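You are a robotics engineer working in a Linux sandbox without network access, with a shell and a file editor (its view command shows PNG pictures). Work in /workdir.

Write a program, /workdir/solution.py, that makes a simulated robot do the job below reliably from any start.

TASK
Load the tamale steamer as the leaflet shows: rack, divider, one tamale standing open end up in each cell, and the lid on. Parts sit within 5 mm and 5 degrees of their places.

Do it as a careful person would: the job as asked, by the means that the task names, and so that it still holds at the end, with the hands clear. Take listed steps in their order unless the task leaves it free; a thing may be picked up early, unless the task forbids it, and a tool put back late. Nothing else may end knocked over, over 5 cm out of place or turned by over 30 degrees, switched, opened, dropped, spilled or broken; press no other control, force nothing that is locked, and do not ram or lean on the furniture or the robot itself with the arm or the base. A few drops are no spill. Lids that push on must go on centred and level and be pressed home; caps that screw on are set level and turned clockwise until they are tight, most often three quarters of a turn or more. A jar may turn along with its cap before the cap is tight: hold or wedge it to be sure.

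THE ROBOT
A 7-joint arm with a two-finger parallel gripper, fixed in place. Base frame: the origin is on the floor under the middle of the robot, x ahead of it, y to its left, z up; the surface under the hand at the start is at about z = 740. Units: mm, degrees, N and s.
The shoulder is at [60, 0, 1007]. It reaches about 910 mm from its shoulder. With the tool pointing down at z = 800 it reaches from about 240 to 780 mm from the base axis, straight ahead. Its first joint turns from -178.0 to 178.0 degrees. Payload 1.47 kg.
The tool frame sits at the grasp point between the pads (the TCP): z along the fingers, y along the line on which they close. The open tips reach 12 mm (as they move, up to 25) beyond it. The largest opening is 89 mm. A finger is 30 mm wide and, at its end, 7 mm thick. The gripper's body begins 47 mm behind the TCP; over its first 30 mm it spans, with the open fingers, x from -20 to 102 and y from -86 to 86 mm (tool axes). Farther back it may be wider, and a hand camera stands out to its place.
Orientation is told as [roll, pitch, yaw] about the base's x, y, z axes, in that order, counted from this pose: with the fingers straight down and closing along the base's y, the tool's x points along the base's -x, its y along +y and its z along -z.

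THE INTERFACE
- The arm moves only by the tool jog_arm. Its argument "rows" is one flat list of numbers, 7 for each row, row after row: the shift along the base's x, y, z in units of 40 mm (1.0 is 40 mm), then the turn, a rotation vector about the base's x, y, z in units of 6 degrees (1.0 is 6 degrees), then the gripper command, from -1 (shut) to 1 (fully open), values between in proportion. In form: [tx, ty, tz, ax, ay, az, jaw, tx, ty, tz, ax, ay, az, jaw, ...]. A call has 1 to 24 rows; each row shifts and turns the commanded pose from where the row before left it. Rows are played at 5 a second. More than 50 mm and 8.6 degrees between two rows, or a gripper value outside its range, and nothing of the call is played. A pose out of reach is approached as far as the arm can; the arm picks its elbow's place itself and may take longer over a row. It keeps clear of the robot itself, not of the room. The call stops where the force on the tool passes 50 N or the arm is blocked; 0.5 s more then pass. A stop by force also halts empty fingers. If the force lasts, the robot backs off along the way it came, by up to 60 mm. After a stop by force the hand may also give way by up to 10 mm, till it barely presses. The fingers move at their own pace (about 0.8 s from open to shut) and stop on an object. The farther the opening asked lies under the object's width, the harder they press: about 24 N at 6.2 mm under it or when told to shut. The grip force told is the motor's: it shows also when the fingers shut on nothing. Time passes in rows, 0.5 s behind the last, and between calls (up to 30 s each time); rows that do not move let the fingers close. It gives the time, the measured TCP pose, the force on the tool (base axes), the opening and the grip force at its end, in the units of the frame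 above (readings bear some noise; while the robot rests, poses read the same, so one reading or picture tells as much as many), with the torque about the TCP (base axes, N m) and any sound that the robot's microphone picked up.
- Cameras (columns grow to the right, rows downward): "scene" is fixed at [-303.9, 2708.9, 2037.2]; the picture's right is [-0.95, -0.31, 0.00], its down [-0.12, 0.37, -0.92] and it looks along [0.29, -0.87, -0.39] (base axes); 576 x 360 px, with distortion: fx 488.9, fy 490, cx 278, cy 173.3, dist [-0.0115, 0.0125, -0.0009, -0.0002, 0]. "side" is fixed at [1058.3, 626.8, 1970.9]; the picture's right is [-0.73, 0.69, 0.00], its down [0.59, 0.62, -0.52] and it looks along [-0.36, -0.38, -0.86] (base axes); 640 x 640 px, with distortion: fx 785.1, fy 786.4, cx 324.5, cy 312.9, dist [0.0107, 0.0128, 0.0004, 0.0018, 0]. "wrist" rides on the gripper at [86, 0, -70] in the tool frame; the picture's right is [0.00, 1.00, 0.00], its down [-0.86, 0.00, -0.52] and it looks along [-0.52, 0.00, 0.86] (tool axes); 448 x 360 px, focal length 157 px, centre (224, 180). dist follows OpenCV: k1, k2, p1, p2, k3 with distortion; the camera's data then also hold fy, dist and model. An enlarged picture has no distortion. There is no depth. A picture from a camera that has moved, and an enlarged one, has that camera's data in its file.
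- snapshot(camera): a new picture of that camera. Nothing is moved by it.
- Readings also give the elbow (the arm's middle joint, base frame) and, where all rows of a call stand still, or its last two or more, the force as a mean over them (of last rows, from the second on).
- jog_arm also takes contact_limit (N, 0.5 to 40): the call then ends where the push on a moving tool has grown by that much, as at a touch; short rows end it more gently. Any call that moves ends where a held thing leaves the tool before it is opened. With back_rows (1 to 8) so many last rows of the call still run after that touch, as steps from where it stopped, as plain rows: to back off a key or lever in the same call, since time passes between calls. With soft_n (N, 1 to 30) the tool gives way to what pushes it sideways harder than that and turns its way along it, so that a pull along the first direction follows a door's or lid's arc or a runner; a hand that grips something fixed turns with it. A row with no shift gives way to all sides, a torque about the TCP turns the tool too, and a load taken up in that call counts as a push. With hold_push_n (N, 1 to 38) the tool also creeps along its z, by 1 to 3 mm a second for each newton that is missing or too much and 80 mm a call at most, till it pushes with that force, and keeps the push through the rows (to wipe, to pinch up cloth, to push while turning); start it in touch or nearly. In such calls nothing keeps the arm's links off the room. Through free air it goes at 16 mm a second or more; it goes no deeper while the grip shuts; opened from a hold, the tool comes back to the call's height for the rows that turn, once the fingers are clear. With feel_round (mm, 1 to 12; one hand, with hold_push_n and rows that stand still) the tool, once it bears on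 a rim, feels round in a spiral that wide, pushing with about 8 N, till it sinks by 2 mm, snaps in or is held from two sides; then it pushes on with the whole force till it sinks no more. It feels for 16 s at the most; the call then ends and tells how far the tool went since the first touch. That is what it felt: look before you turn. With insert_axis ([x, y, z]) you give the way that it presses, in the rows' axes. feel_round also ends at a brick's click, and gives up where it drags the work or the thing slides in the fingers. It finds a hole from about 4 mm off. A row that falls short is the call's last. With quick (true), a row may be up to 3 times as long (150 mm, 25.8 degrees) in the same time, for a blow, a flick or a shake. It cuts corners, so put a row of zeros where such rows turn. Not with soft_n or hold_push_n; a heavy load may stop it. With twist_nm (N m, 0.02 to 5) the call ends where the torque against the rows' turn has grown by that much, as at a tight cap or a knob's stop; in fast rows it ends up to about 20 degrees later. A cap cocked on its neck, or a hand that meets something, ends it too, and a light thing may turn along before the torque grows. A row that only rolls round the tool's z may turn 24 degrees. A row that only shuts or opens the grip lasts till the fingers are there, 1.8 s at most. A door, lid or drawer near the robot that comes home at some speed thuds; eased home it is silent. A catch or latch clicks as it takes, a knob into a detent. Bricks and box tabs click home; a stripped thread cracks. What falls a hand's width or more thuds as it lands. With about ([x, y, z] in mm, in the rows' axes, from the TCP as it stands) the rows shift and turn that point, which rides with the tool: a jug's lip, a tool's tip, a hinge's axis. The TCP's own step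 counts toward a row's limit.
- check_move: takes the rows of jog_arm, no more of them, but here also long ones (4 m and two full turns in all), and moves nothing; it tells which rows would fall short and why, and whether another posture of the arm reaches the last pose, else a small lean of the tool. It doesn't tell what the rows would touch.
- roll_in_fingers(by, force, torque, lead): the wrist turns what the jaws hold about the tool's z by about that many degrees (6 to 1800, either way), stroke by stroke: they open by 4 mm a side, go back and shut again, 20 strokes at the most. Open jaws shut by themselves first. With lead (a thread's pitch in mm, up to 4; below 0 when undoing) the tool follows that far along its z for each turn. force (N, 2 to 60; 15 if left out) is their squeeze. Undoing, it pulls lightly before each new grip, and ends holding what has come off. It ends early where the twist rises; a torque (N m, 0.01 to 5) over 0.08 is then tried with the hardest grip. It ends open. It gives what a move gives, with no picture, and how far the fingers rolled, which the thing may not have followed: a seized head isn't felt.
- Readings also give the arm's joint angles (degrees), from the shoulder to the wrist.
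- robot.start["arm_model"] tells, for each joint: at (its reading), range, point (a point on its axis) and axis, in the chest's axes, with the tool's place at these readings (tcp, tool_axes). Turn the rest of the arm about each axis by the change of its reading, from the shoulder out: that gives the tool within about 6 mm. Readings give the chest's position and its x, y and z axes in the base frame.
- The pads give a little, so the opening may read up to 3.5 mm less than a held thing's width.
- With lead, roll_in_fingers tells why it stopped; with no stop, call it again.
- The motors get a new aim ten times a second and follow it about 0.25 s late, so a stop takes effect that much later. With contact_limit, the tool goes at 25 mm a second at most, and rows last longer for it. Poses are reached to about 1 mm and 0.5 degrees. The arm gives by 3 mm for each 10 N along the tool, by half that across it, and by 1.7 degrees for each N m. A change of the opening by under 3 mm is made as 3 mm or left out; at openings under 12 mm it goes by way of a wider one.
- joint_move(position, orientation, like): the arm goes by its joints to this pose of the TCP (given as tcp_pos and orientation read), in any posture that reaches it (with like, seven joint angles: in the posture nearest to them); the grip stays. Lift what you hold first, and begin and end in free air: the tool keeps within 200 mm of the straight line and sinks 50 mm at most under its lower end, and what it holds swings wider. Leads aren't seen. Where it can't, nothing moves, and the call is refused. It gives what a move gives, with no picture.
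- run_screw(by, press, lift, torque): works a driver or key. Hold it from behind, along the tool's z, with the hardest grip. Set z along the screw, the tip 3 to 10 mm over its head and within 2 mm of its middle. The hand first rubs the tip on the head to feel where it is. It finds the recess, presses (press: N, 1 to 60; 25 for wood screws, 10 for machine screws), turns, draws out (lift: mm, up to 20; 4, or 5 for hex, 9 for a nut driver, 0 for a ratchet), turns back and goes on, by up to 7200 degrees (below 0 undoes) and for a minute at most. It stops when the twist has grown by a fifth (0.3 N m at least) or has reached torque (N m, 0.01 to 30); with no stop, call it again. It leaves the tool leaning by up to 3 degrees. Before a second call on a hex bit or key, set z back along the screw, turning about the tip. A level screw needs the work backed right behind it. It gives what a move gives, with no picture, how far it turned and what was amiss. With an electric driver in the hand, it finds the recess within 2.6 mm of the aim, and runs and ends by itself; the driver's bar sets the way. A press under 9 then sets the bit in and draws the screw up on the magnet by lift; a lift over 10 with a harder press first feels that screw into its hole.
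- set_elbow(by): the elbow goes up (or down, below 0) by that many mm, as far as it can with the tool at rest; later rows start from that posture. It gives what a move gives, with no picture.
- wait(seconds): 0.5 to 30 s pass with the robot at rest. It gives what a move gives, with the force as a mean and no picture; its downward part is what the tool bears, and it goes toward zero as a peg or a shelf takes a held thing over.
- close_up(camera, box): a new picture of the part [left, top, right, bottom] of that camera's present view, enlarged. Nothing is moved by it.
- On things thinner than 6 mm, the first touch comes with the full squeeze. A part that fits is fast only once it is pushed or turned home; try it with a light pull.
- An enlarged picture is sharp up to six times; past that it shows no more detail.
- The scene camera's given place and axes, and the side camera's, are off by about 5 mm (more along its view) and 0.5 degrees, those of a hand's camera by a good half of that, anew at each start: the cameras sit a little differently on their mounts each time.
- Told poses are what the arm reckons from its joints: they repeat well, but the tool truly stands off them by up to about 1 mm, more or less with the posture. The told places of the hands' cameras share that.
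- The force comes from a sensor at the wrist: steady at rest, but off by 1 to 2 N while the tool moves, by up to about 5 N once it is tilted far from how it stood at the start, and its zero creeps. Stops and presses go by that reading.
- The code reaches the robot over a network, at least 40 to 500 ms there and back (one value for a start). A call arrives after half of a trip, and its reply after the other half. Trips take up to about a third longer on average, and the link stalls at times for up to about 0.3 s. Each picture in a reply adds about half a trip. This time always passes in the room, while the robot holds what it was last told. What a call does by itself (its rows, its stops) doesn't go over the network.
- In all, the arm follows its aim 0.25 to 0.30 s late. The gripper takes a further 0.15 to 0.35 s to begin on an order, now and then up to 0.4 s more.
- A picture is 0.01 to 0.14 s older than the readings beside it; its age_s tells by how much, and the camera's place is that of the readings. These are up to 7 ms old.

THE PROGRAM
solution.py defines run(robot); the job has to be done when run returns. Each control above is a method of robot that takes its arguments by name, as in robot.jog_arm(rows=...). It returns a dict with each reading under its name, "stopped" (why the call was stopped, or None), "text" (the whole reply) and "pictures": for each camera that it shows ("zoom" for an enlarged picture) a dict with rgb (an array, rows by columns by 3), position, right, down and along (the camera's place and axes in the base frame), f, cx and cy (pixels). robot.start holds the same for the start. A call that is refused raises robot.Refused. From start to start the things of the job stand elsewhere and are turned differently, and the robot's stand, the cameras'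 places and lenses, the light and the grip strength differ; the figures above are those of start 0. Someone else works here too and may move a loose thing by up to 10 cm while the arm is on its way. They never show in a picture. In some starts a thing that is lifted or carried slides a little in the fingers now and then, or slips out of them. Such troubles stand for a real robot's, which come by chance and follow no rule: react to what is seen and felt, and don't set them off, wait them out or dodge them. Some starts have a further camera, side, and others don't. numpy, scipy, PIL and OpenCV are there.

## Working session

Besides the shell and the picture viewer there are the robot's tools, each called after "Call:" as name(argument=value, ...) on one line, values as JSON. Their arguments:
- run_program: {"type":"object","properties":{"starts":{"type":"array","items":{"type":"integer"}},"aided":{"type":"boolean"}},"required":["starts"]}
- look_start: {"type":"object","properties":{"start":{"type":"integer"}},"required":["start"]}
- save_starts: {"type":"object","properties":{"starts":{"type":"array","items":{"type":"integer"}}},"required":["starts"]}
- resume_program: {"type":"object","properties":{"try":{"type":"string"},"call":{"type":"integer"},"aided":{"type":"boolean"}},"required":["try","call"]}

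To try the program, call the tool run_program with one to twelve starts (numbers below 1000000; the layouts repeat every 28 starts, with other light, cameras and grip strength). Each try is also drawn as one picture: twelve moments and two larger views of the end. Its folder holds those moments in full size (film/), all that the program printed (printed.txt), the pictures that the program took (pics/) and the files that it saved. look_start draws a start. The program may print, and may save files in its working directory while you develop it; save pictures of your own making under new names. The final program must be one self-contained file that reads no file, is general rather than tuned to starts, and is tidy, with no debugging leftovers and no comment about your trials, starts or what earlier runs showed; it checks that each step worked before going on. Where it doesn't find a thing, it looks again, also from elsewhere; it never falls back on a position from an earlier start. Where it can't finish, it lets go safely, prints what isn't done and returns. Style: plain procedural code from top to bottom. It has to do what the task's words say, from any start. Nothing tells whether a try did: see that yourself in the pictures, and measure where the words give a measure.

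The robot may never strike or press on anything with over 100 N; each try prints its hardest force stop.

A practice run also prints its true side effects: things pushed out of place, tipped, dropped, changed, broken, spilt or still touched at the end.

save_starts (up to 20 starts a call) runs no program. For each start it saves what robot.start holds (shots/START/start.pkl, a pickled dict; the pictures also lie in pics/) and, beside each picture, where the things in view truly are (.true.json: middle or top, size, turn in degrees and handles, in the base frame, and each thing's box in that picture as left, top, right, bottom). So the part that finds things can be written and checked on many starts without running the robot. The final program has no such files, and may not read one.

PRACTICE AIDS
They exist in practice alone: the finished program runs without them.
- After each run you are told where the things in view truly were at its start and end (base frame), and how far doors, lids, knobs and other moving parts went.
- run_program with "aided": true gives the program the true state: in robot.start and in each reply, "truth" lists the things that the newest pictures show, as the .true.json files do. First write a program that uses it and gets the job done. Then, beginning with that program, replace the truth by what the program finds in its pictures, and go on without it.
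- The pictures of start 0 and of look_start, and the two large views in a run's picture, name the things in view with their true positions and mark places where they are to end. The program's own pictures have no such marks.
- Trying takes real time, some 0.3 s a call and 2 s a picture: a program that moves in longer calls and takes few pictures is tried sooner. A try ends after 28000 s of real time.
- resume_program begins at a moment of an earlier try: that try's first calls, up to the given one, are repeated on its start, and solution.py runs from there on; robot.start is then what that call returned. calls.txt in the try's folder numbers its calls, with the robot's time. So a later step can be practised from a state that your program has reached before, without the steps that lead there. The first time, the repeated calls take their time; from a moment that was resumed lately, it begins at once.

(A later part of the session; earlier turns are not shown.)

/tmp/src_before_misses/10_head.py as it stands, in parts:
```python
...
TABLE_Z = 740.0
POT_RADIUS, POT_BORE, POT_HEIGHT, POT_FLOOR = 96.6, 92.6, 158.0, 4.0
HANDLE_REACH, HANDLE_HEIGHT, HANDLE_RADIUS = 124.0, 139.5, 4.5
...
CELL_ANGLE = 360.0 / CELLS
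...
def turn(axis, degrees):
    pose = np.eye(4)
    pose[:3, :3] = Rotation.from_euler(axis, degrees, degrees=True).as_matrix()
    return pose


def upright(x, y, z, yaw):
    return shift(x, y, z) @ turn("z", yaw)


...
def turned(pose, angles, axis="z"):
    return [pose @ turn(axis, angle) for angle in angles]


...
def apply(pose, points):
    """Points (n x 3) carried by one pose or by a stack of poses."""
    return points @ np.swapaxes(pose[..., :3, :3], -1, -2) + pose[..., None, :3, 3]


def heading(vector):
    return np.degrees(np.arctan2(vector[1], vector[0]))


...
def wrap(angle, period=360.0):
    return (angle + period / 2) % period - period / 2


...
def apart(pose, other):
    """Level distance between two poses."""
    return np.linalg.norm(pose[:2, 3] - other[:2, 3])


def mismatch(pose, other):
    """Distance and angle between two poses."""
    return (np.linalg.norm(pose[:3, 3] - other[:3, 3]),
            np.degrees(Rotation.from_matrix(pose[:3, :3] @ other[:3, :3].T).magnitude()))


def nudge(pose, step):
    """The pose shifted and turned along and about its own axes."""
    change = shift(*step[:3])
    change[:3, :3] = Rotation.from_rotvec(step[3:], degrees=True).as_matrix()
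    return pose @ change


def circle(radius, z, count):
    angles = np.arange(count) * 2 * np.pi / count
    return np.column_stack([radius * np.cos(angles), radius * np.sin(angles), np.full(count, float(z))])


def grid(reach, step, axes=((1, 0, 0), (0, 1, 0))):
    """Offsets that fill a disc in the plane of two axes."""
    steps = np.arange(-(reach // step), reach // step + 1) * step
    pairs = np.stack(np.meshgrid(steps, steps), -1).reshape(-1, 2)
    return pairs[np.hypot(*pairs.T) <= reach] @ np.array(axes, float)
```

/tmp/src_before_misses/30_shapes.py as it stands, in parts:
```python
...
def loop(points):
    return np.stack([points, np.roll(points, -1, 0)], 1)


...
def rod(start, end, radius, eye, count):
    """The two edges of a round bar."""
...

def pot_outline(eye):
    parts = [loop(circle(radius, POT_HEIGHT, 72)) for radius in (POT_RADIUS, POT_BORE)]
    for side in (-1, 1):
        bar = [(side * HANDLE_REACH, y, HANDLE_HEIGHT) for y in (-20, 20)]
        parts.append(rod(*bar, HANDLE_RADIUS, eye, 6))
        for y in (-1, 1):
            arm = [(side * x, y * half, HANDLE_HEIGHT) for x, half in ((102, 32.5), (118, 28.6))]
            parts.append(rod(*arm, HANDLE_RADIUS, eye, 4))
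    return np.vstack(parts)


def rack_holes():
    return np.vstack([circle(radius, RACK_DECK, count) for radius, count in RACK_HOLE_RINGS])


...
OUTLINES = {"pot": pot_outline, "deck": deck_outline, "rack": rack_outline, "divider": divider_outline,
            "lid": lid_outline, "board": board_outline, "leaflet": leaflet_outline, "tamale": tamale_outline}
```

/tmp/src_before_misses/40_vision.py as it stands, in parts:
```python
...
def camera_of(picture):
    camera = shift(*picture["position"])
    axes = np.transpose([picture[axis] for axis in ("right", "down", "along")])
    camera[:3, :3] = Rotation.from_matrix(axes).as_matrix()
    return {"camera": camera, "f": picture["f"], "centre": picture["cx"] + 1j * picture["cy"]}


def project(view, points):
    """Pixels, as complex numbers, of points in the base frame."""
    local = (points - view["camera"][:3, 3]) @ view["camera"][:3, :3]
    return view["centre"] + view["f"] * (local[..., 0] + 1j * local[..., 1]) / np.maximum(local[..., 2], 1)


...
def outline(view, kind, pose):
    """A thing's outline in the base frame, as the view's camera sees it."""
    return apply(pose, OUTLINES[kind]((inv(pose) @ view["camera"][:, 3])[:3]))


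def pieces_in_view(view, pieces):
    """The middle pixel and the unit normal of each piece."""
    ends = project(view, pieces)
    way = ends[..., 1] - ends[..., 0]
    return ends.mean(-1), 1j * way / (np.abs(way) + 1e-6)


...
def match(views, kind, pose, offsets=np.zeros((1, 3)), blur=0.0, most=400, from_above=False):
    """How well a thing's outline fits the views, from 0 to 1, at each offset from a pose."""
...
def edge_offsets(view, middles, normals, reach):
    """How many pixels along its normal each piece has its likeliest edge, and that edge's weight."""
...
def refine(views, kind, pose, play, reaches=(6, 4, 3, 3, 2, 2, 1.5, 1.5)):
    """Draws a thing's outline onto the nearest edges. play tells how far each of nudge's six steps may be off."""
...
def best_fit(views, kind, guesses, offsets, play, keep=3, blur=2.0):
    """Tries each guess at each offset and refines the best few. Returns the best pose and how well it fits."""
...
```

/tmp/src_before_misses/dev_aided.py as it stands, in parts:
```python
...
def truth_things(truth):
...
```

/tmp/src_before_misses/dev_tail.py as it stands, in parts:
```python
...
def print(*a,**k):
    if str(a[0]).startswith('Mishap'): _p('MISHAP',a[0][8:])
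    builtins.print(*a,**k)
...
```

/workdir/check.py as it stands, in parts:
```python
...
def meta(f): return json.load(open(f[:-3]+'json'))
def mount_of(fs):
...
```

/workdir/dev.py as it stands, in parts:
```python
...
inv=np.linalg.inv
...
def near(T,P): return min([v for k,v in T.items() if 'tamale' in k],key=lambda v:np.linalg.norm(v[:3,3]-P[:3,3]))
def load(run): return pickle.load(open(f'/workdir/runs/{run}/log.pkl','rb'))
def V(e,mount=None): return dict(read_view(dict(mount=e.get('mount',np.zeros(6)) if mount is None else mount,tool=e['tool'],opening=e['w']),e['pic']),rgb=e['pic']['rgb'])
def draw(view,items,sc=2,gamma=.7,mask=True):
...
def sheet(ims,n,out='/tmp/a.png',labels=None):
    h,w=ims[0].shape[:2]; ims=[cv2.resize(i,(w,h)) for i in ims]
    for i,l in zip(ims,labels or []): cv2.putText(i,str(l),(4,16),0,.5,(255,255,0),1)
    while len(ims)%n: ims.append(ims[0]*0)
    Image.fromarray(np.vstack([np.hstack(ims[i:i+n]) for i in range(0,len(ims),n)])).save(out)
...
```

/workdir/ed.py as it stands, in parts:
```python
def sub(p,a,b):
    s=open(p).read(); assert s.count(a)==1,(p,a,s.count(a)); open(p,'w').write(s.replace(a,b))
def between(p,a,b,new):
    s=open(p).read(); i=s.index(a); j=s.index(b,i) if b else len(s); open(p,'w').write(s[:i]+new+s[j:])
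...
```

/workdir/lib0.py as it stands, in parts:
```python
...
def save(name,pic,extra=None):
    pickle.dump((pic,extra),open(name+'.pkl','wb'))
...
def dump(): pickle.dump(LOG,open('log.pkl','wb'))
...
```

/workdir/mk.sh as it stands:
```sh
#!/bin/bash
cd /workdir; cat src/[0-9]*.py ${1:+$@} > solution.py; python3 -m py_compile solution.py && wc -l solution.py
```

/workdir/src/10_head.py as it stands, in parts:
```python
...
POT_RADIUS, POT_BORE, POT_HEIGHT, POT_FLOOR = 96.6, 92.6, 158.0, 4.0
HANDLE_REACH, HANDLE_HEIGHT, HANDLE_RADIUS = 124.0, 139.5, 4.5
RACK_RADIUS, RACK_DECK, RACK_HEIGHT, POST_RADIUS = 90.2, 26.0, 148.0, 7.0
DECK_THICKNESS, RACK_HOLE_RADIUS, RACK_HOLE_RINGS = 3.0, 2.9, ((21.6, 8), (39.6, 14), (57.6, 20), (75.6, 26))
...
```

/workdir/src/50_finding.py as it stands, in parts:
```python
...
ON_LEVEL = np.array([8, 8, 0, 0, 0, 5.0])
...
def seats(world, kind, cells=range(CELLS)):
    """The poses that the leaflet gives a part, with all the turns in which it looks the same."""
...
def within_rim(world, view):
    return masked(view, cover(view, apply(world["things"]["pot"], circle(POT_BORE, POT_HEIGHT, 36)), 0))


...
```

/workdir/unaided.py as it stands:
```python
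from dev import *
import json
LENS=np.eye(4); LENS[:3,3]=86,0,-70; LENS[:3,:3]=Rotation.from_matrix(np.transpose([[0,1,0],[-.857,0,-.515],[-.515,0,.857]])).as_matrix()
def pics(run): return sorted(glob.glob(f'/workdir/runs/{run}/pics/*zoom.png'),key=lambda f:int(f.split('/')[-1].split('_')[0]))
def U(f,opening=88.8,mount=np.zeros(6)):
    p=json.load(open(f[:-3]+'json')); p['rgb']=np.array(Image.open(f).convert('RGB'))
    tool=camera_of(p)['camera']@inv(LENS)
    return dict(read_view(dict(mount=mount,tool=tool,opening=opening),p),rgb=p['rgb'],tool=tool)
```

```bash
cd /workdir && ./mk.sh && cat > /tmp/p1.py <<'EOF'
import sys; sys.path.insert(0,'/workdir')
from check import *
TRUE={14:(449,30,8),15:(540,46,5),16:(542,-39,-10),17:(503,49,7),18:(538,86,-5),19:(618,64,4),20:(568,10,7),21:(483,197,0),23:(535,27,3)}
OUT={}
for k,(x,y,a) in TRUE.items():
    run=f'032_start{k}'; fs=pics(run); m=mount_of(fs); M=[meta(f) for f in fs]; T=upright(x,y,TABLE_Z,a)
    z=[(camera_of(p)['camera']@inv(LENS))[2,3] for p in M]
    whole=[abs(zz-1013)<14 and p['f']<420 for zz,p in zip(z,M)]; s=f'{k} true {a}:'; OUT[k]=(T,m,[])
    for i in range(len(fs)-1):
        if whole[i] and whole[i+1] and np.linalg.norm(np.subtract(M[i]['right'],M[i+1]['right']))>.6:
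            views=[U(f,mount=m) for f in fs[i:i+2]]; OUT[k][2].append(fs[i:i+2])
            p,q=best_fit(views,'pot',turned(T,(-3,0,3)),grid(10,2),ON_LEVEL)
            one=[heading(best_fit([v],'pot',turned(T,(-3,0,3)),grid(10,2),ON_LEVEL)[0][:,0])-a for v in views]
            s+=f' [{i}] {heading(p[:,0])-a:+.1f} ({one[0]:+.1f},{one[1]:+.1f}) q{q:.2f}'
    print(s,flush=True)
pickle.dump(OUT,open('/tmp/potviews.pkl','wb'))
EOF
export OMP_NUM_THREADS=1 OPENBLAS_NUM_THREADS=1; python3 /tmp/p1.py
```

```text
1613 solution.py
14 true 8: [11] -0.2 (+0.4,-0.9) q0.66 [57] -0.3 (+0.2,-0.7) q0.66 [68] -0.2 (+0.2,-1.0) q0.66 [78] -0.3 (+0.3,-1.0) q0.67 [115] -0.1 (+0.2,-0.8) q0.64
15 true 5: [11] +0.6 (-0.3,-0.3) q0.60 [76] +0.6 (+0.2,-0.3) q0.63 [87] +0.6 (-0.3,-0.2) q0.65
16 true -10: [11] +0.3 (-0.1,+0.3) q0.56 [77] +0.7 (-0.2,+0.6) q0.59 [91] +1.0 (-0.2,+0.5) q0.59 [103] +1.1 (-0.1,+0.6) q0.60 [111] +0.4 (-0.2,-0.0) q0.58
17 true 7: [11] -0.3 (+3.7,-0.2) q0.61 [52] +0.2 (+3.8,-0.0) q0.70 [76] -0.5 (+0.0,-0.2) q0.65 [87] +0.0 (+0.5,+0.1) q0.64 [105] +0.1 (-0.4,-0.1) q0.66 [116] +0.4 (+0.0,+0.0) q0.66
18 true -5: [11] +0.2 (+0.8,+0.4) q0.68 [76] -0.1 (-0.1,-0.1) q0.66 [86] +0.0 (+3.9,+0.0) q0.68
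19 true 4: [11] -1.0 (-0.1,-0.2) q0.60 [76] -1.1 (-0.1,-0.3) q0.61 [86] -1.2 (-0.4,-0.1) q0.62 [113] -0.8 (+3.8,-0.3) q0.63 [125] -1.1 (+3.8,-0.2) q0.62 [133] -1.1 (+3.8,-0.2) q0.61
20 true 7: [11] -0.1 (-0.2,-0.2) q0.60 [23] -0.2 (+0.0,-0.1) q0.65 [83] +0.4 (-0.3,-0.2) q0.62 [94] +0.5 (+0.7,-0.1) q0.61
21 true 0: [11] -0.5 (+0.2,-0.2) q0.66 [32] +0.2 (+0.1,-0.7) q0.64 [50] -0.0 (+3.0,-0.7) q0.65 [99] +0.4 (+3.1,-0.2) q0.67 [118] +0.9 (+3.1,-0.4) q0.66
23 true 3: [11] -0.2 (-0.5,+0.4) q0.56 [79] -0.7 (-0.4,+0.3) q0.56
```

```bash
cd /workdir && cat > /tmp/p2.py <<'EOF'
import sys; sys.path.insert(0,'/workdir')
from check import *
OUT=pickle.load(open('/tmp/potviews.pkl','rb')); T,m,prs=OUT[19]; views=[U(f,mount=m) for f in prs[-2]]
for a in (-6,-4.5,-3,-1.5,0,1.5,3,4.5,6):
    p,q=best_fit(views,'pot',[T@turn('z',a)],grid(10,2),ON_LEVEL); print(a,f'{heading(p[:,0])-4:+.1f} q {q:.3f}',np.round(p[:2,3],1))
ims=[]
for v in views:
    p=best_fit([v],'pot',[T],grid(10,2),ON_LEVEL*[1,1,1,1,1,0])[0]
    im=draw(v,[('pot',p)],5,mask=False); raw=draw(v,[],5,mask=False)
    for side in (-1,1):
        c=project(v,apply(p,np.array([[side*112,0,140.]])))[0]*5; x=int(np.clip(c.real-170,0,im.shape[1]-340)); y=int(np.clip(c.imag-330,0,im.shape[0]-660))
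        ims+= [im[y:y+660,x:x+340]]
sheet(ims,4)
EOF
export OMP_NUM_THREADS=1 OPENBLAS_NUM_THREADS=1; python3 /tmp/p2.py
```

```text
-6 -4.0 q 0.610 [618.   63.5]
-4.5 -3.5 q 0.600 [618.   63.7]
-3 -3.5 q 0.598 [618.   63.7]
-1.5 -2.0 q 0.601 [618.   63.6]
0 -1.1 q 0.620 [618.   63.7]
1.5 +1.9 q 0.607 [618.   63.7]
3 +3.0 q 0.607 [618.   63.7]
4.5 +4.1 q 0.624 [618.   63.5]
6 +4.1 q 0.624 [618.   63.6]
```

View /tmp/a.png

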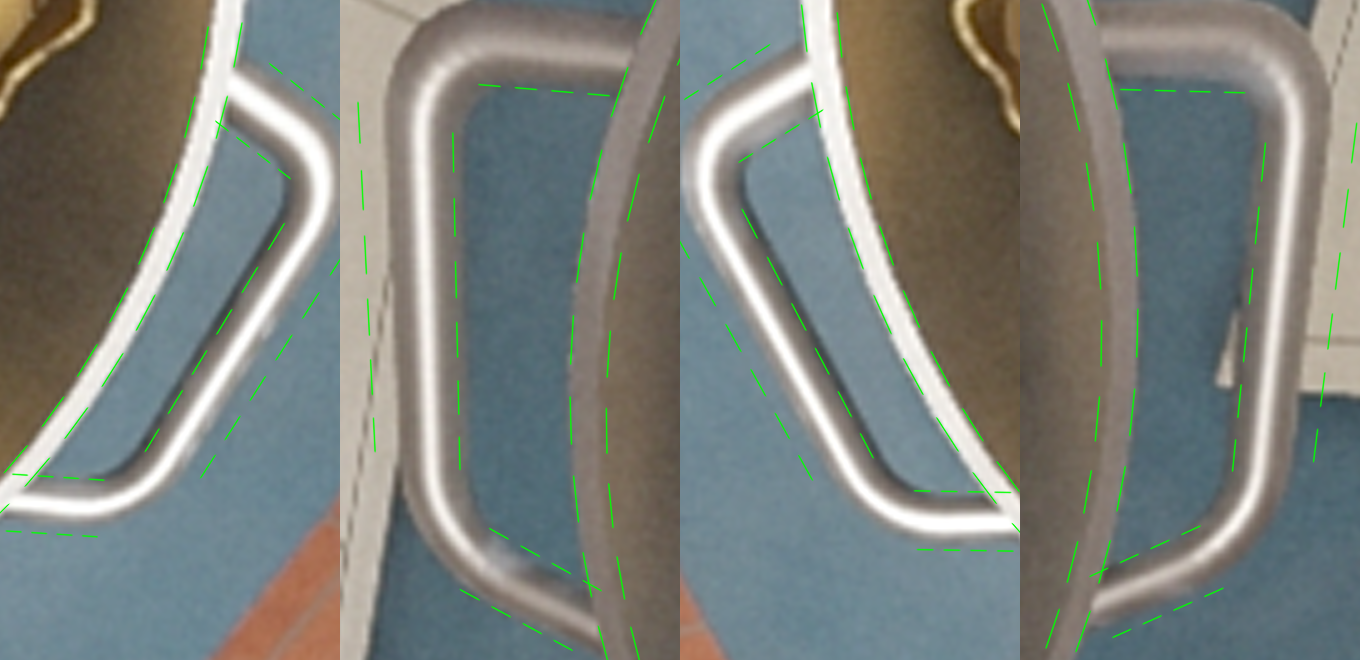

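```bash
cd /workdir && cat > /tmp/p3.py <<'EOF'
import sys; sys.path.insert(0,'/workdir')
from check import *
import dev
OUT=pickle.load(open('/tmp/potviews.pkl','rb'))
G=[]
for k,(T,m,prs) in OUT.items():
    for pr in (prs[0],prs[-1]): G.append([[U(f,mount=m) for f in pr],T.copy(),T])
# centre line: arm from (x=100,ya) through (112,yb), corner points, bar
P=dict(r=3.2,z=139.5,R=122.4,ya=32.5,yb=30.0,cx=117.5,cy=28.3,dx=121,dy=24.8,by=19,ro=96.6,ri=92.6,h=158.)
def pot2(eye):
    parts=[loop(circle(P[k],P['h'],72)) for k in('ro','ri')]
    half=[(101,P['ya']),(112,P['yb']),(P['cx'],P['cy']),(P['dx'],P['dy']),(P['R'],P['by'])]
    pts=np.array([(x,y,P['z']) for x,y in half]+[(x,-y,P['z']) for x,y in half[::-1]])
    for side in(-1,1):
        q=pts*(side,1,1)
        for i,(a,b) in enumerate(zip(q,q[1:])): parts.append(rod(a,b,P['r'],eye,(3,1,1,1,6,1,1,1,3)[i]))
    return np.vstack(parts)
OUTLINES['pot']=pot2
names=list(P); x0=np.array(list(P.values())); x=x0.copy()
def setp(x): P.update(zip(names,x))
prior=np.array([.3,.3,.3,.3,.3,30,.3,.3,.3,30,.3,.3,300])
for reach in (4,3,3,2,2,2,1.5,1.5):
    A=np.diag(prior); b=(x0-x)*prior
    for g in G:
        setp(x); g[1]=refine(g[0],'pot',g[1],ON_LEVEL,(reach+1,reach)); n=len(x); H=np.zeros((n+3,n+3)); H[n:,n:]=np.eye(3)*.1; h=np.zeros(n+3)
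        for v in g[0]:
            setp(x); pc=outline(v,'pot',g[1]); m0,n0=pieces_in_view(v,pc); o,w=edge_offsets(v,m0,n0,reach); J=[]
            for i in range(n):
                y=x.copy(); y[i]+=.05; setp(y); J.append(((pieces_in_view(v,outline(v,'pot',g[1]))[0]-m0)/n0).real/.05)
            setp(x)
            for i in (0,1,5):
                J.append(((pieces_in_view(v,outline(v,'pot',nudge(g[1],np.eye(6)[i]*.05)))[0]-m0)/n0).real/.05)
            J=np.array(J); H+=J*w@J.T; h+=J@(w*o)
        K=H[:n,n:]@inv(H[n:,n:]); A+=H[:n,:n]-K@H[n:,:n]; b+=h[:n]-K@h[n:]
    x=x+np.linalg.solve(A,b); setp(x)
    print(reach,{k:round(float(v),1) for k,v in P.items()},round(np.mean([match(g[0],'pot',g[1])[0] for g in G]),3),flush=True)
print([round(heading(g[1][:,0])-heading(g[2][:,0]),1) for g in G])
ims=[]; g=G[11]
for v in g[0]:
    im=draw(v,[('pot',g[1])],5,mask=False)
    for side in (-1,1):
        c=project(v,apply(g[1],np.array([[side*112,0,140.]])))[0]*5; x=int(np.clip(c.real-170,0,im.shape[1]-340)); y=int(np.clip(c.imag-380,0,im.shape[0]-720))
        ims+= [im[y:y+720,x:x+340]]
sheet(ims,4)
EOF
export OMP_NUM_THREADS=1 OPENBLAS_NUM_THREADS=1; python3 /tmp/p3.py | sed 's/np.float64//g'; python3 -c "
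import json,glob
for s in (0,3,7,12):
    j=json.load(open(sorted(glob.glob(f'/workdir/shots/{s}/pics/*wrist.true.json'))[0])); j=j if isinstance(j,list) else j['things']
    print([(t['size']) for t in j if 'pot' in t['name']])"
```

```text
4 {'r': 2.9, 'z': 137.2, 'R': 123.7, 'ya': 33.0, 'yb': 30.4, 'cx': 117.5, 'cy': 29.0, 'dx': 122.4, 'dy': 25.7, 'by': 19.0, 'ro': 97.2, 'ri': 93.7, 'h': 157.1} 0.747
3 {'r': 2.7, 'z': 135.9, 'R': 124.8, 'ya': 33.3, 'yb': 30.7, 'cx': 117.5, 'cy': 29.3, 'dx': 123.3, 'dy': 26.3, 'by': 19.0, 'ro': 97.5, 'ri': 94.1, 'h': 156.8} 0.781
3 {'r': 2.4, 'z': 135.2, 'R': 125.7, 'ya': 33.6, 'yb': 30.9, 'cx': 117.5, 'cy': 29.5, 'dx': 124.1, 'dy': 26.6, 'by': 19.0, 'ro': 97.6, 'ri': 94.2, 'h': 156.6} 0.789
2 {'r': 2.3, 'z': 135.3, 'R': 125.9, 'ya': 33.6, 'yb': 30.9, 'cx': 117.5, 'cy': 29.5, 'dx': 124.3, 'dy': 26.6, 'by': 19.0, 'ro': 97.6, 'ri': 94.2, 'h': 156.7} 0.794
2 {'r': 2.2, 'z': 135.4, 'R': 126.0, 'ya': 33.7, 'yb': 30.9, 'cx': 117.5, 'cy': 29.6, 'dx': 124.4, 'dy': 26.6, 'by': 19.0, 'ro': 97.6, 'ri': 94.2, 'h': 156.7} 0.798
2 {'r': 2.1, 'z': 135.5, 'R': 125.9, 'ya': 33.6, 'yb': 30.9, 'cx': 117.5, 'cy': 29.7, 'dx': 124.4, 'dy': 26.5, 'by': 19.0, 'ro': 97.6, 'ri': 94.2, 'h': 156.7} 0.799
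1.5 {'r': 2.1, 'z': 135.6, 'R': 125.9, 'ya': 33.6, 'yb': 30.9, 'cx': 117.5, 'cy': 29.8, 'dx': 124.4, 'dy': 26.3, 'by': 19.0, 'ro': 97.5, 'ri': 94.1, 'h': 156.8} 0.8
1.5 {'r': 2.1, 'z': 135.7, 'R': 125.8, 'ya': 33.5, 'yb': 30.9, 'cx': 117.5, 'cy': 29.8, 'dx': 124.4, 'dy': 26.1, 'by': 19.0, 'ro': 97.5, 'ri': 94.1, 'h': 156.8} 0.801
[(-0.2), (-0.2), (0.4), (0.4), (0.1), (0.1), (-0.2), (-0.1), (-0.2), (0.6), (-0.0), (-0.0), (0.2), (0.1), (-0.3), (-0.3), (0.0), (0.1)]
[[257.0, 193.0, 158.0]]
[[257.0, 193.0, 158.0]]
[[257.0, 193.0, 158.0]]
[[257.0, 193.0, 158.0]]
```

View /tmp/a.png

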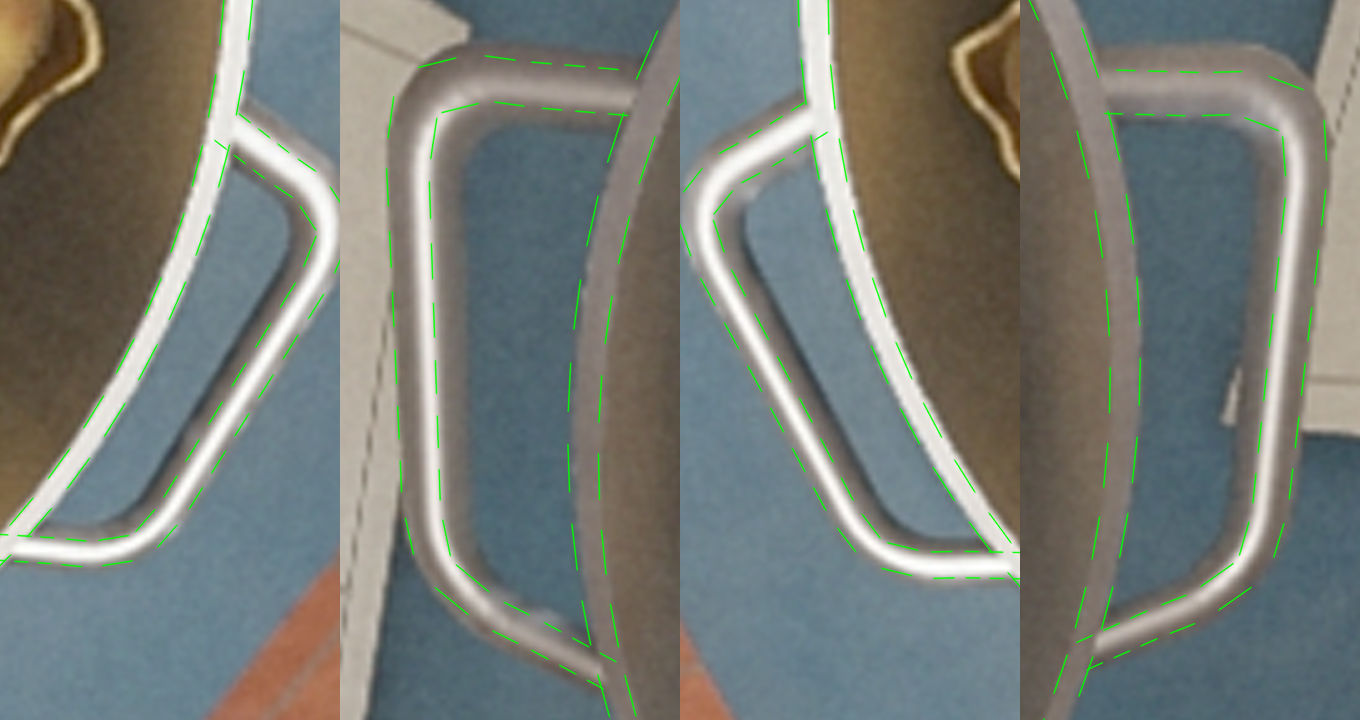

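```bash
cd /workdir && cat > /tmp/p4.py <<'EOF'
import sys; sys.path.insert(0,'/workdir')
from check import *
OUT=pickle.load(open('/tmp/potviews.pkl','rb'))
G=[([U(f,mount=m) for f in pr],T) for k,(T,m,prs) in OUT.items() for pr in (prs[0],prs[-1])]
for run in sorted(glob.glob('/workdir/runs/02[03]_*'))+sorted(glob.glob('/workdir/runs/019_*')):
    E=[e for e in load(run.split('/')[-1]) if 'look_into_pot' in e['tag']]
    T=truth_things(E[-1]['truth'])['pot']; G.append(([V(e) for e in E[-2:]],T))
print(len(G))
def make(half,z,radii,bore=92.6):
    pts=np.array([(x,y,z) for x,y in half]+[(x,-y,z) for x,y in half[::-1]],float)
    def f(eye):
        parts=[loop(circle(r,158,72)) for r in(96.6,bore)]
        for side in(-1,1):
            q=pts*(side,1,1)
            for a,b in zip(q,q[1:]):
                for r in radii: parts.append(rod(a,b,r,eye,1+int(np.linalg.norm(b-a)/5)))
        return np.vstack(parts)
    return f
half=[(101,33.4),(117.5,29.7),(123.6,25.8),(125.2,19)]
cands={'old':pot_outline,'r2.1':make(half,135.7,[2.1]),'r2.6':make(half,135.7,[2.6]),'r3.5':make(half,135.7,[3.5]),'r1.5+3.5':make(half,135.7,[1.5,3.5]),'r2.1 bore':make(half,135.7,[2.1],93.2)}
for name in sys.argv[1:]:
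    OUTLINES['pot']=cands[name]; errs=[];wrong=[];Q=[];one=[];xy=[]
    for views,T in G:
        for a in (-4,0,4):
            p,q=best_fit(views,'pot',turned(T@turn('z',a),(-3,0,3)),grid(10,2),ON_LEVEL); errs.append(heading(p[:,0])-heading(T[:,0])); Q.append(q); xy.append(apart(p,T))
        for v in views: one.append(heading(best_fit([v],'pot',turned(T,(-3,0,3)),grid(10,2),ON_LEVEL)[0][:,0])-heading(T[:,0]))
    e=np.abs(errs); o=np.abs(one)
    print(f'{name:10s} pair rms {np.sqrt((e**2).mean()):.2f} max {e.max():.1f} >1.2:{(e>1.2).sum()}/{len(e)} | single rms {np.sqrt((o**2).mean()):.2f} max {o.max():.1f} | xy rms {np.sqrt(np.mean(np.square(xy))):.2f} | q {np.min(Q):.2f} {np.mean(Q):.2f}',flush=True)
EOF
export OMP_NUM_THREADS=1 OPENBLAS_NUM_THREADS=1; (python3 /tmp/p4.py old r2.1 r2.6 > /tmp/o1 &  python3 /tmp/p4.py r3.5 r1.5+3.5 'r2.1 bore' > /tmp/o2; wait); cat /tmp/o1 /tmp/o2
```

```text
34
old        pair rms 1.75 max 4.6 >1.2:37/102 | single rms 1.33 max 4.2 | xy rms 1.28 | q 0.55 0.62
r2.1       pair rms 0.47 max 1.5 >1.2:2/102 | single rms 0.58 max 1.5 | xy rms 1.29 | q 0.64 0.73
r2.6       pair rms 0.56 max 1.3 >1.2:2/102 | single rms 0.51 max 1.4 | xy rms 1.30 | q 0.65 0.72
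34
r3.5       pair rms 0.64 max 1.5 >1.2:6/102 | single rms 0.47 max 1.0 | xy rms 1.27 | q 0.61 0.69
r1.5+3.5   pair rms 0.49 max 1.2 >1.2:0/102 | single rms 0.32 max 0.8 | xy rms 1.42 | q 0.62 0.71
r2.1 bore  pair rms 0.45 max 1.5 >1.2:1/102 | single rms 0.49 max 1.3 | xy rms 1.30 | q 0.67 0.75
```

```bash
cd /workdir && cat > /tmp/e2.py <<'EOF'
exec(open('/workdir/ed.py').read())
sub(H,"""HANDLE_REACH, HANDLE_HEIGHT, HANDLE_RADIUS = 124.0, 139.5, 4.5
""","""HANDLE_HEIGHT, HANDLE_RADIUS, GLINT_RADIUS = 135.7, 3.5, 1.5
HANDLE_BENDS = ((101.0, 33.4), (117.5, 29.7), (123.6, 25.8), (125.2, 19.0))
""")
between(S,"def pot_outline(eye):","def rack_holes():",'''def pot_outline(eye):
    """The rim, and each handle's wire with the glint along it."""
    parts = [loop(circle(radius, POT_HEIGHT, 72)) for radius in (POT_RADIUS, POT_BORE)]
    half = np.array([(x, y, HANDLE_HEIGHT) for x, y in HANDLE_BENDS])
    for side, radius in product((-1, 1), (HANDLE_RADIUS, GLINT_RADIUS)):
        for start, end in loop(np.vstack([half, half[::-1] * (1, -1, 1)]) * (side, 1, 1))[:-1]:
            parts.append(rod(start, end, radius, eye, 1 + int(np.linalg.norm(end - start) / 8)))
    return np.vstack(parts)


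''')
EOF
cat ed.py; python3 /tmp/e2.py; sed -n '/^def pot_outline/,/^def crossing/p' src/30_shapes.py; for r in runs/019_* runs/020_* runs/023_*; do echo $(basename $r) $(grep 'TRUE \(rack\|div\)' $r/trace.txt | tail -2| cut -d' ' -f2-) ; done
```

```text
def sub(p,a,b):
    s=open(p).read(); assert s.count(a)==1,(p,a,s.count(a)); open(p,'w').write(s.replace(a,b))
def between(p,a,b,new):
    s=open(p).read(); i=s.index(a); j=s.index(b,i) if b else len(s); open(p,'w').write(s[:i]+new+s[j:])
H,A,S,VI,F,J=['src/'+n+'.py' for n in('10_head','20_arm','30_shapes','40_vision','50_finding','60_job')]
def pot_outline(eye):
    """The rim, and each handle's wire with the glint along it."""
    parts = [loop(circle(radius, POT_HEIGHT, 72)) for radius in (POT_RADIUS, POT_BORE)]
    half = np.array([(x, y, HANDLE_HEIGHT) for x, y in HANDLE_BENDS])
    for side, radius in product((-1, 1), (HANDLE_RADIUS, GLINT_RADIUS)):
        for start, end in loop(np.vstack([half, half[::-1] * (1, -1, 1)]) * (side, 1, 1))[:-1]:
            parts.append(rod(start, end, radius, eye, 1 + int(np.linalg.norm(end - start) / 8)))
    return np.vstack(parts)


def rack_holes():
    return np.vstack([circle(radius, RACK_DECK, count) for radius, count in RACK_HOLE_RINGS])


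def crossing(pieces, eye, axis, level):
019_start28 rack [2.2, 1.0] divider [3.0, 0.4]
019_start34 rack [1.4, 1.0] divider [1.6, 0.7]
019_start35 rack [1.4, 0.0] divider [1.9, 0.4]
019_start40 rack [0.0, 0.0] divider [1.0, 0.7]
020_start29 rack [1.0, 0.0] divider [0.7, 0.4]
020_start30 rack [1.0, 2.0] divider [1.0, 0.3]
020_start31 rack [1.0, 0.0] divider [1.3, 0.1]
020_start32 rack [1.0, 0.0] divider [1.1, 0.3]
020_start36 rack [1.0, 1.0] divider [0.8, 0.4]
020_start37 rack [2.2, 1.0] divider [2.8, 1.1]
020_start38 rack [2.0, 0.0] divider [3.0, 0.4]
020_start39 rack [1.0, 1.0] divider [1.6, 0.6]
023_start32 rack [0.0, 1.0] divider [1.0, 0.3]
023_start34 rack [1.4, 0.0] divider [1.0, 0.3]
023_start35 rack [1.0, 0.0] divider [1.8, 0.6]
023_start38 rack [1.4, 1.0] divider [2.2, 0.4]
```

```bash
cd /workdir && cat > /tmp/p5.py <<'EOF'
import sys; sys.path.insert(0,'/workdir')
from dev import *
R=[];TP=[];TD=[]
for run in sorted(glob.glob('/workdir/runs/019_*'))+sorted(glob.glob('/workdir/runs/02[03]_*')):
    L=load(run.split('/')[-1]); e=[e for e in L if 'look_into_pot' in e['tag']][-1]; T=truth_things(e['truth']); pot=T['pot']; est=e['things']['pot']
    if 'rack' not in T or 'divider' not in T: continue
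    d=lambda p:p[:2,3]-pot[:2,3]
    first=[x for x in L if 'inspect_grip' in x['tag'] and x['held']=='rack'][-1]
    g=first['tool']@first['grip']; tr=truth_things(first['truth']).get('rack')
    tam=[p for n,p in T.items() if 'tamale' in n]
    W={'things':{'pot':pot}}; ep=[min(seats(W,'tamale'),key=lambda s:sum(mismatch(p,s))) for p in tam]
    dv=T['divider']; pd=upright(*dv[:2,3],TABLE_Z,heading(pot[:,0])+wrap(heading(dv[:,0])-heading(pot[:,0])-180,CELL_ANGLE)); W2={'things':{'pot':pd}}
    ed=[min(seats(W2,'tamale'),key=lambda s:sum(mismatch(p,s))) for p in tam]
    TP+=[(apart(p,s),wrap(heading(p[:,0])-heading(s[:,0]),180)) for p,s in zip(tam,ep)]; TD+=[(apart(p,s),wrap(heading(p[:,0])-heading(s[:,0]),180)) for p,s in zip(tam,ed)]
    print(run[-11:],'est',np.round(d(est),1),f'{heading(est[:,0])-heading(pot[:,0]):+.1f}','rack',d(T['rack']),'div',np.round(d(dv),1),'tam mean',np.round(np.mean([p[:2,3]-s[:2,3] for p,s in zip(tam,ep)],0),1))
for n,A in(('pot',TP),('divider',TD)):
    A=np.abs(A); print(n,'mm',np.percentile(A[:,0],(50,90,100)),'deg',np.percentile(A[:,1],(50,90,100)))
EOF
export OMP_NUM_THREADS=1 OPENBLAS_NUM_THREADS=1; python3 /tmp/p5.py
```

```text
019_start28 est [0.5 2.1] -0.1 rack [1. 2.] div [1.6 2.5] tam mean [1.  1.9]
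019_start34 est [0.7 0.2] -0.6 rack [1. 1.] div [1.  1.2] tam mean [ 0.1 -0.4]
019_start35 est [-1.   0.3] +0.5 rack [1. 1.] div [1.8 0.7] tam mean [-0.3 -0.1]
019_start40 est [0.6 1.5] +0.2 rack [0. 0.] div [1.  0.4] tam mean [0.6 0.6]
020_start29 est [-1.1  0.2] +0.2 rack [0. 1.] div [0.6 0.5] tam mean [-0.1  0.3]
020_start30 est [-0.1 -1.9] +0.1 rack [1. 0.] div [0.1 1. ] tam mean [ 0.4 -0.3]
020_start31 est [-0.5 -0.5] -0.0 rack [0. 1.] div [0.3 1.3] tam mean [-0.7  0.7]
020_start32 est [-0.8 -0.2] -0.4 rack [1. 0.] div [0.9 0.6] tam mean [-0.3  0.3]
020_start36 est [ 0.5 -1.3] +0.6 rack [ 0. -1.] div [ 0.7 -0.4] tam mean [ 0.4 -1. ]
020_start37 est [ 0.1 -0.7] +0.9 rack [ 2. -1.] div [ 2.7 -0.9] tam mean [ 0.3 -0.3]
020_start38 est [ 1.3 -1. ] +0.6 rack [2. 0.] div [2.9 0.8] tam mean [ 1.  -0.3]
020_start39 est [ 0.3 -1. ] -1.0 rack [1. 0.] div [1.5 0.4] tam mean [ 0.4 -0. ]
023_start32 est [ 0.6 -0.6] +0.1 rack [0. 0.] div [ 0.9 -0.4] tam mean [-0.   0.1]
023_start34 est [0.4 1.3] -0.5 rack [1. 1.] div [0.9 0.4] tam mean [-0.3  0.6]
023_start35 est [-1.   1.4] -0.0 rack [0. 1.] div [0.7 1.6] tam mean [-0.   1.4]
023_start38 est [0.5 0. ] -0.4 rack [ 1. -1.] div [ 1.8 -1.3] tam mean [0.3 0.6]
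pot mm [1.49 2.8  4.37] deg [0.57 1.29 2.71]
divider mm [1.73 3.5  4.82] deg [0.57 1.29 2.57]
```

```bash
cd /workdir && cat > /tmp/p6.py <<'EOF'
import sys; sys.path.insert(0,'/workdir')
from dev import *
A=[];first=[]
for run in sorted(glob.glob('/workdir/runs/019_*'))+sorted(glob.glob('/workdir/runs/02[03]_*')):
    L=load(run.split('/')[-1]); k=max(i for i,e in enumerate(L) if 'look_into_pot' in e['tag']); T=truth_things(L[k]['truth']); fin=L[-1]['things']; Wt={'things':T}; Wp={'things':fin}
    views=[V(e) for e in L[k-1:k+1]]; pot=best_fit(views,'pot',turned(fin['pot'],(-3,0,3)),grid(10,2),ON_LEVEL)[0]; W={'things':{'pot':pot}}; inner=[within_rim(W,v) for v in views]
    for c in range(7):
        st=seats(Wt,'tamale',[c])[0]; sp=seats(Wp,'tamale',[c])[0]; sw=seats(W,'tamale',[c])[0]
        if apart(st,sp)>20: continue
        t=near(T,st); p=near(fin,sp); w=best_fit(inner,'tamale',turned(sw,range(0,360,10)),grid(10,1.5),ON_LEVEL,blur=1.0)[0]
        f=lambda p,s:[*(inv(s)@p)[:2,3],wrap(heading(p[:,0])-heading(s[:,0]),180)]
        A.append([c,*f(t,st),*f(p,sp),*f(w,sw)])
A=np.array(A); print(len(A)); np.save('/tmp/A.npy',A)
print('true mean (radial,tang,yaw)',A[:,1:4].mean(0),'sd',A[:,1:4].std(0))
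print('prog-true mean',(A[:,4:7]-A[:,1:4]).mean(0),'sd',(A[:,4:7]-A[:,1:4]).std(0))
print('whole-true mean',(A[:,7:]-A[:,1:4]).mean(0),'sd',(A[:,7:]-A[:,1:4]).std(0))
for c in range(7): B=A[A[:,0]==c]; print(c,'true',B[:,1:4].mean(0),'whole-true',(B[:,7:]-B[:,1:4]).mean(0),(B[:,7:]-B[:,1:4]).std(0))
o=np.argsort(-np.hypot(A[:,1],A[:,2]))[:8]; print(np.round(A[o],1))
EOF
export OMP_NUM_THREADS=1 OPENBLAS_NUM_THREADS=1; python3 /tmp/p6.py
```

```text
112
true mean (radial,tang,yaw) [ 0.21 -1.01 -0.02] sd [0.97 1.15 0.86]
prog-true mean [0.3  0.69 0.37] sd [0.68 0.89 1.41]
whole-true mean [0.31 0.68 0.79] sd [0.71 0.99 2.04]
0 true [ 0.4  -0.73  0.12] whole-true [0.85 0.76 1.4 ] [0.57 1.07 2.53]
1 true [ 0.45 -0.75 -0.05] whole-true [0.8  0.17 0.83] [0.51 1.08 2.32]
2 true [ 0.61 -1.29 -0.04] whole-true [ 0.06 -0.12  0.14] [0.67 0.65 1.48]
3 true [ 0.21 -1.4   0.15] whole-true [-0.17  0.33  0.78] [0.42 0.44 2.27]
4 true [-0.43 -1.    0.1 ] whole-true [0.01 1.03 0.98] [0.56 0.66 1.92]
5 true [ 0.11 -0.77 -0.21] whole-true [-0.02  1.56  0.89] [0.74 0.83 1.79]
6 true [ 0.13 -1.12 -0.2 ] whole-true [0.62 1.04 0.49] [0.54 0.91 1.51]
[[ 6.  -3.  -3.2 -0.6 -2.3 -1.9 -1.6 -1.8 -2.2 -0.6]
 [ 2.   1.5 -3.4 -0.9  0.7 -2.1 -0.3  1.2 -3.  -0.4]
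 [ 3.   0.  -3.6 -0.3  0.  -2.  -0.2 -0.1 -3.3 -1. ]
 [ 0.   2.  -3.   0.   0.9 -3.1 -0.9  2.1 -1.6  5.5]
 [ 3.   0.8 -3.4 -1.3  0.5 -2.8 -0.6  0.1 -3.5 -0.7]
 [ 3.   1.2 -3.  -0.3  1.8 -2.1  0.3  0.8 -1.9 -0.3]
 [ 1.  -1.8 -2.6 -0.4 -1.7 -1.7  0.8 -1.4 -1.6  0.8]
 [ 2.   1.2 -2.9 -0.9  0.2 -2.  -0.4  1.3 -3.8 -2.2]]
```

```bash
cd /workdir && cat > /tmp/p7.py <<'EOF'
import sys; sys.path.insert(0,'/workdir')
from check import *
fs=pics('032_start21'); calls=[l.split() for l in open('/workdir/runs/032_start21/calls.txt')]; cu=[c for c in calls if c[3]=='close_up']
i=[k for k,f in enumerate(fs) if '/190_' in f][0]
for k in range(i-5,i+1):
    t=U(fs[k])['tool']; print(cu[k][:2],np.round(t[:3,3]),np.round(t[:3,2],2))
n=int(cu[i-1][0]); print([' '.join(c[:2]+c[3:]) for c in calls[n-1:int(cu[i][0])]])
sheet([draw(U(f),[],1,mask=False) for f in fs[i-4:i+2]],3)
EOF
export OMP_NUM_THREADS=1 OPENBLAS_NUM_THREADS=1; python3 /tmp/p7.py
```

```text
['107', '169.7'] [399. 365. 781.] [-0.35 -0.01 -0.94]
['116', '182.6'] [372. 365. 867.] [ 0.93 -0.13 -0.34]
['126', '198.4'] [386. 362. 934.] [ 0.  0. -1.]
['130', '205.5'] [387. 363. 854.] [ 0.  0. -1.]
['146', '227.7'] [387. 363. 904.] [-0.  0. -1.]
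['159', '248.4'] [ 501.  234. 1190.] [ 0.22  0.12 -0.97]
['146 227.7 close_up', '147 228.9 jog_arm', '148 231.3 jog_arm', '149 233.6 jog_arm', '150 235.5 jog_arm', '151 237.6 jog_arm', '152 238.9 jog_arm', '153 240.8 jog_arm', '154 242.3 joint_move', '155 243.8 joint_move', '156 245.2 joint_move', '157 246.7 joint_move', '158 248.2 joint_move', '159 248.4 close_up']
```

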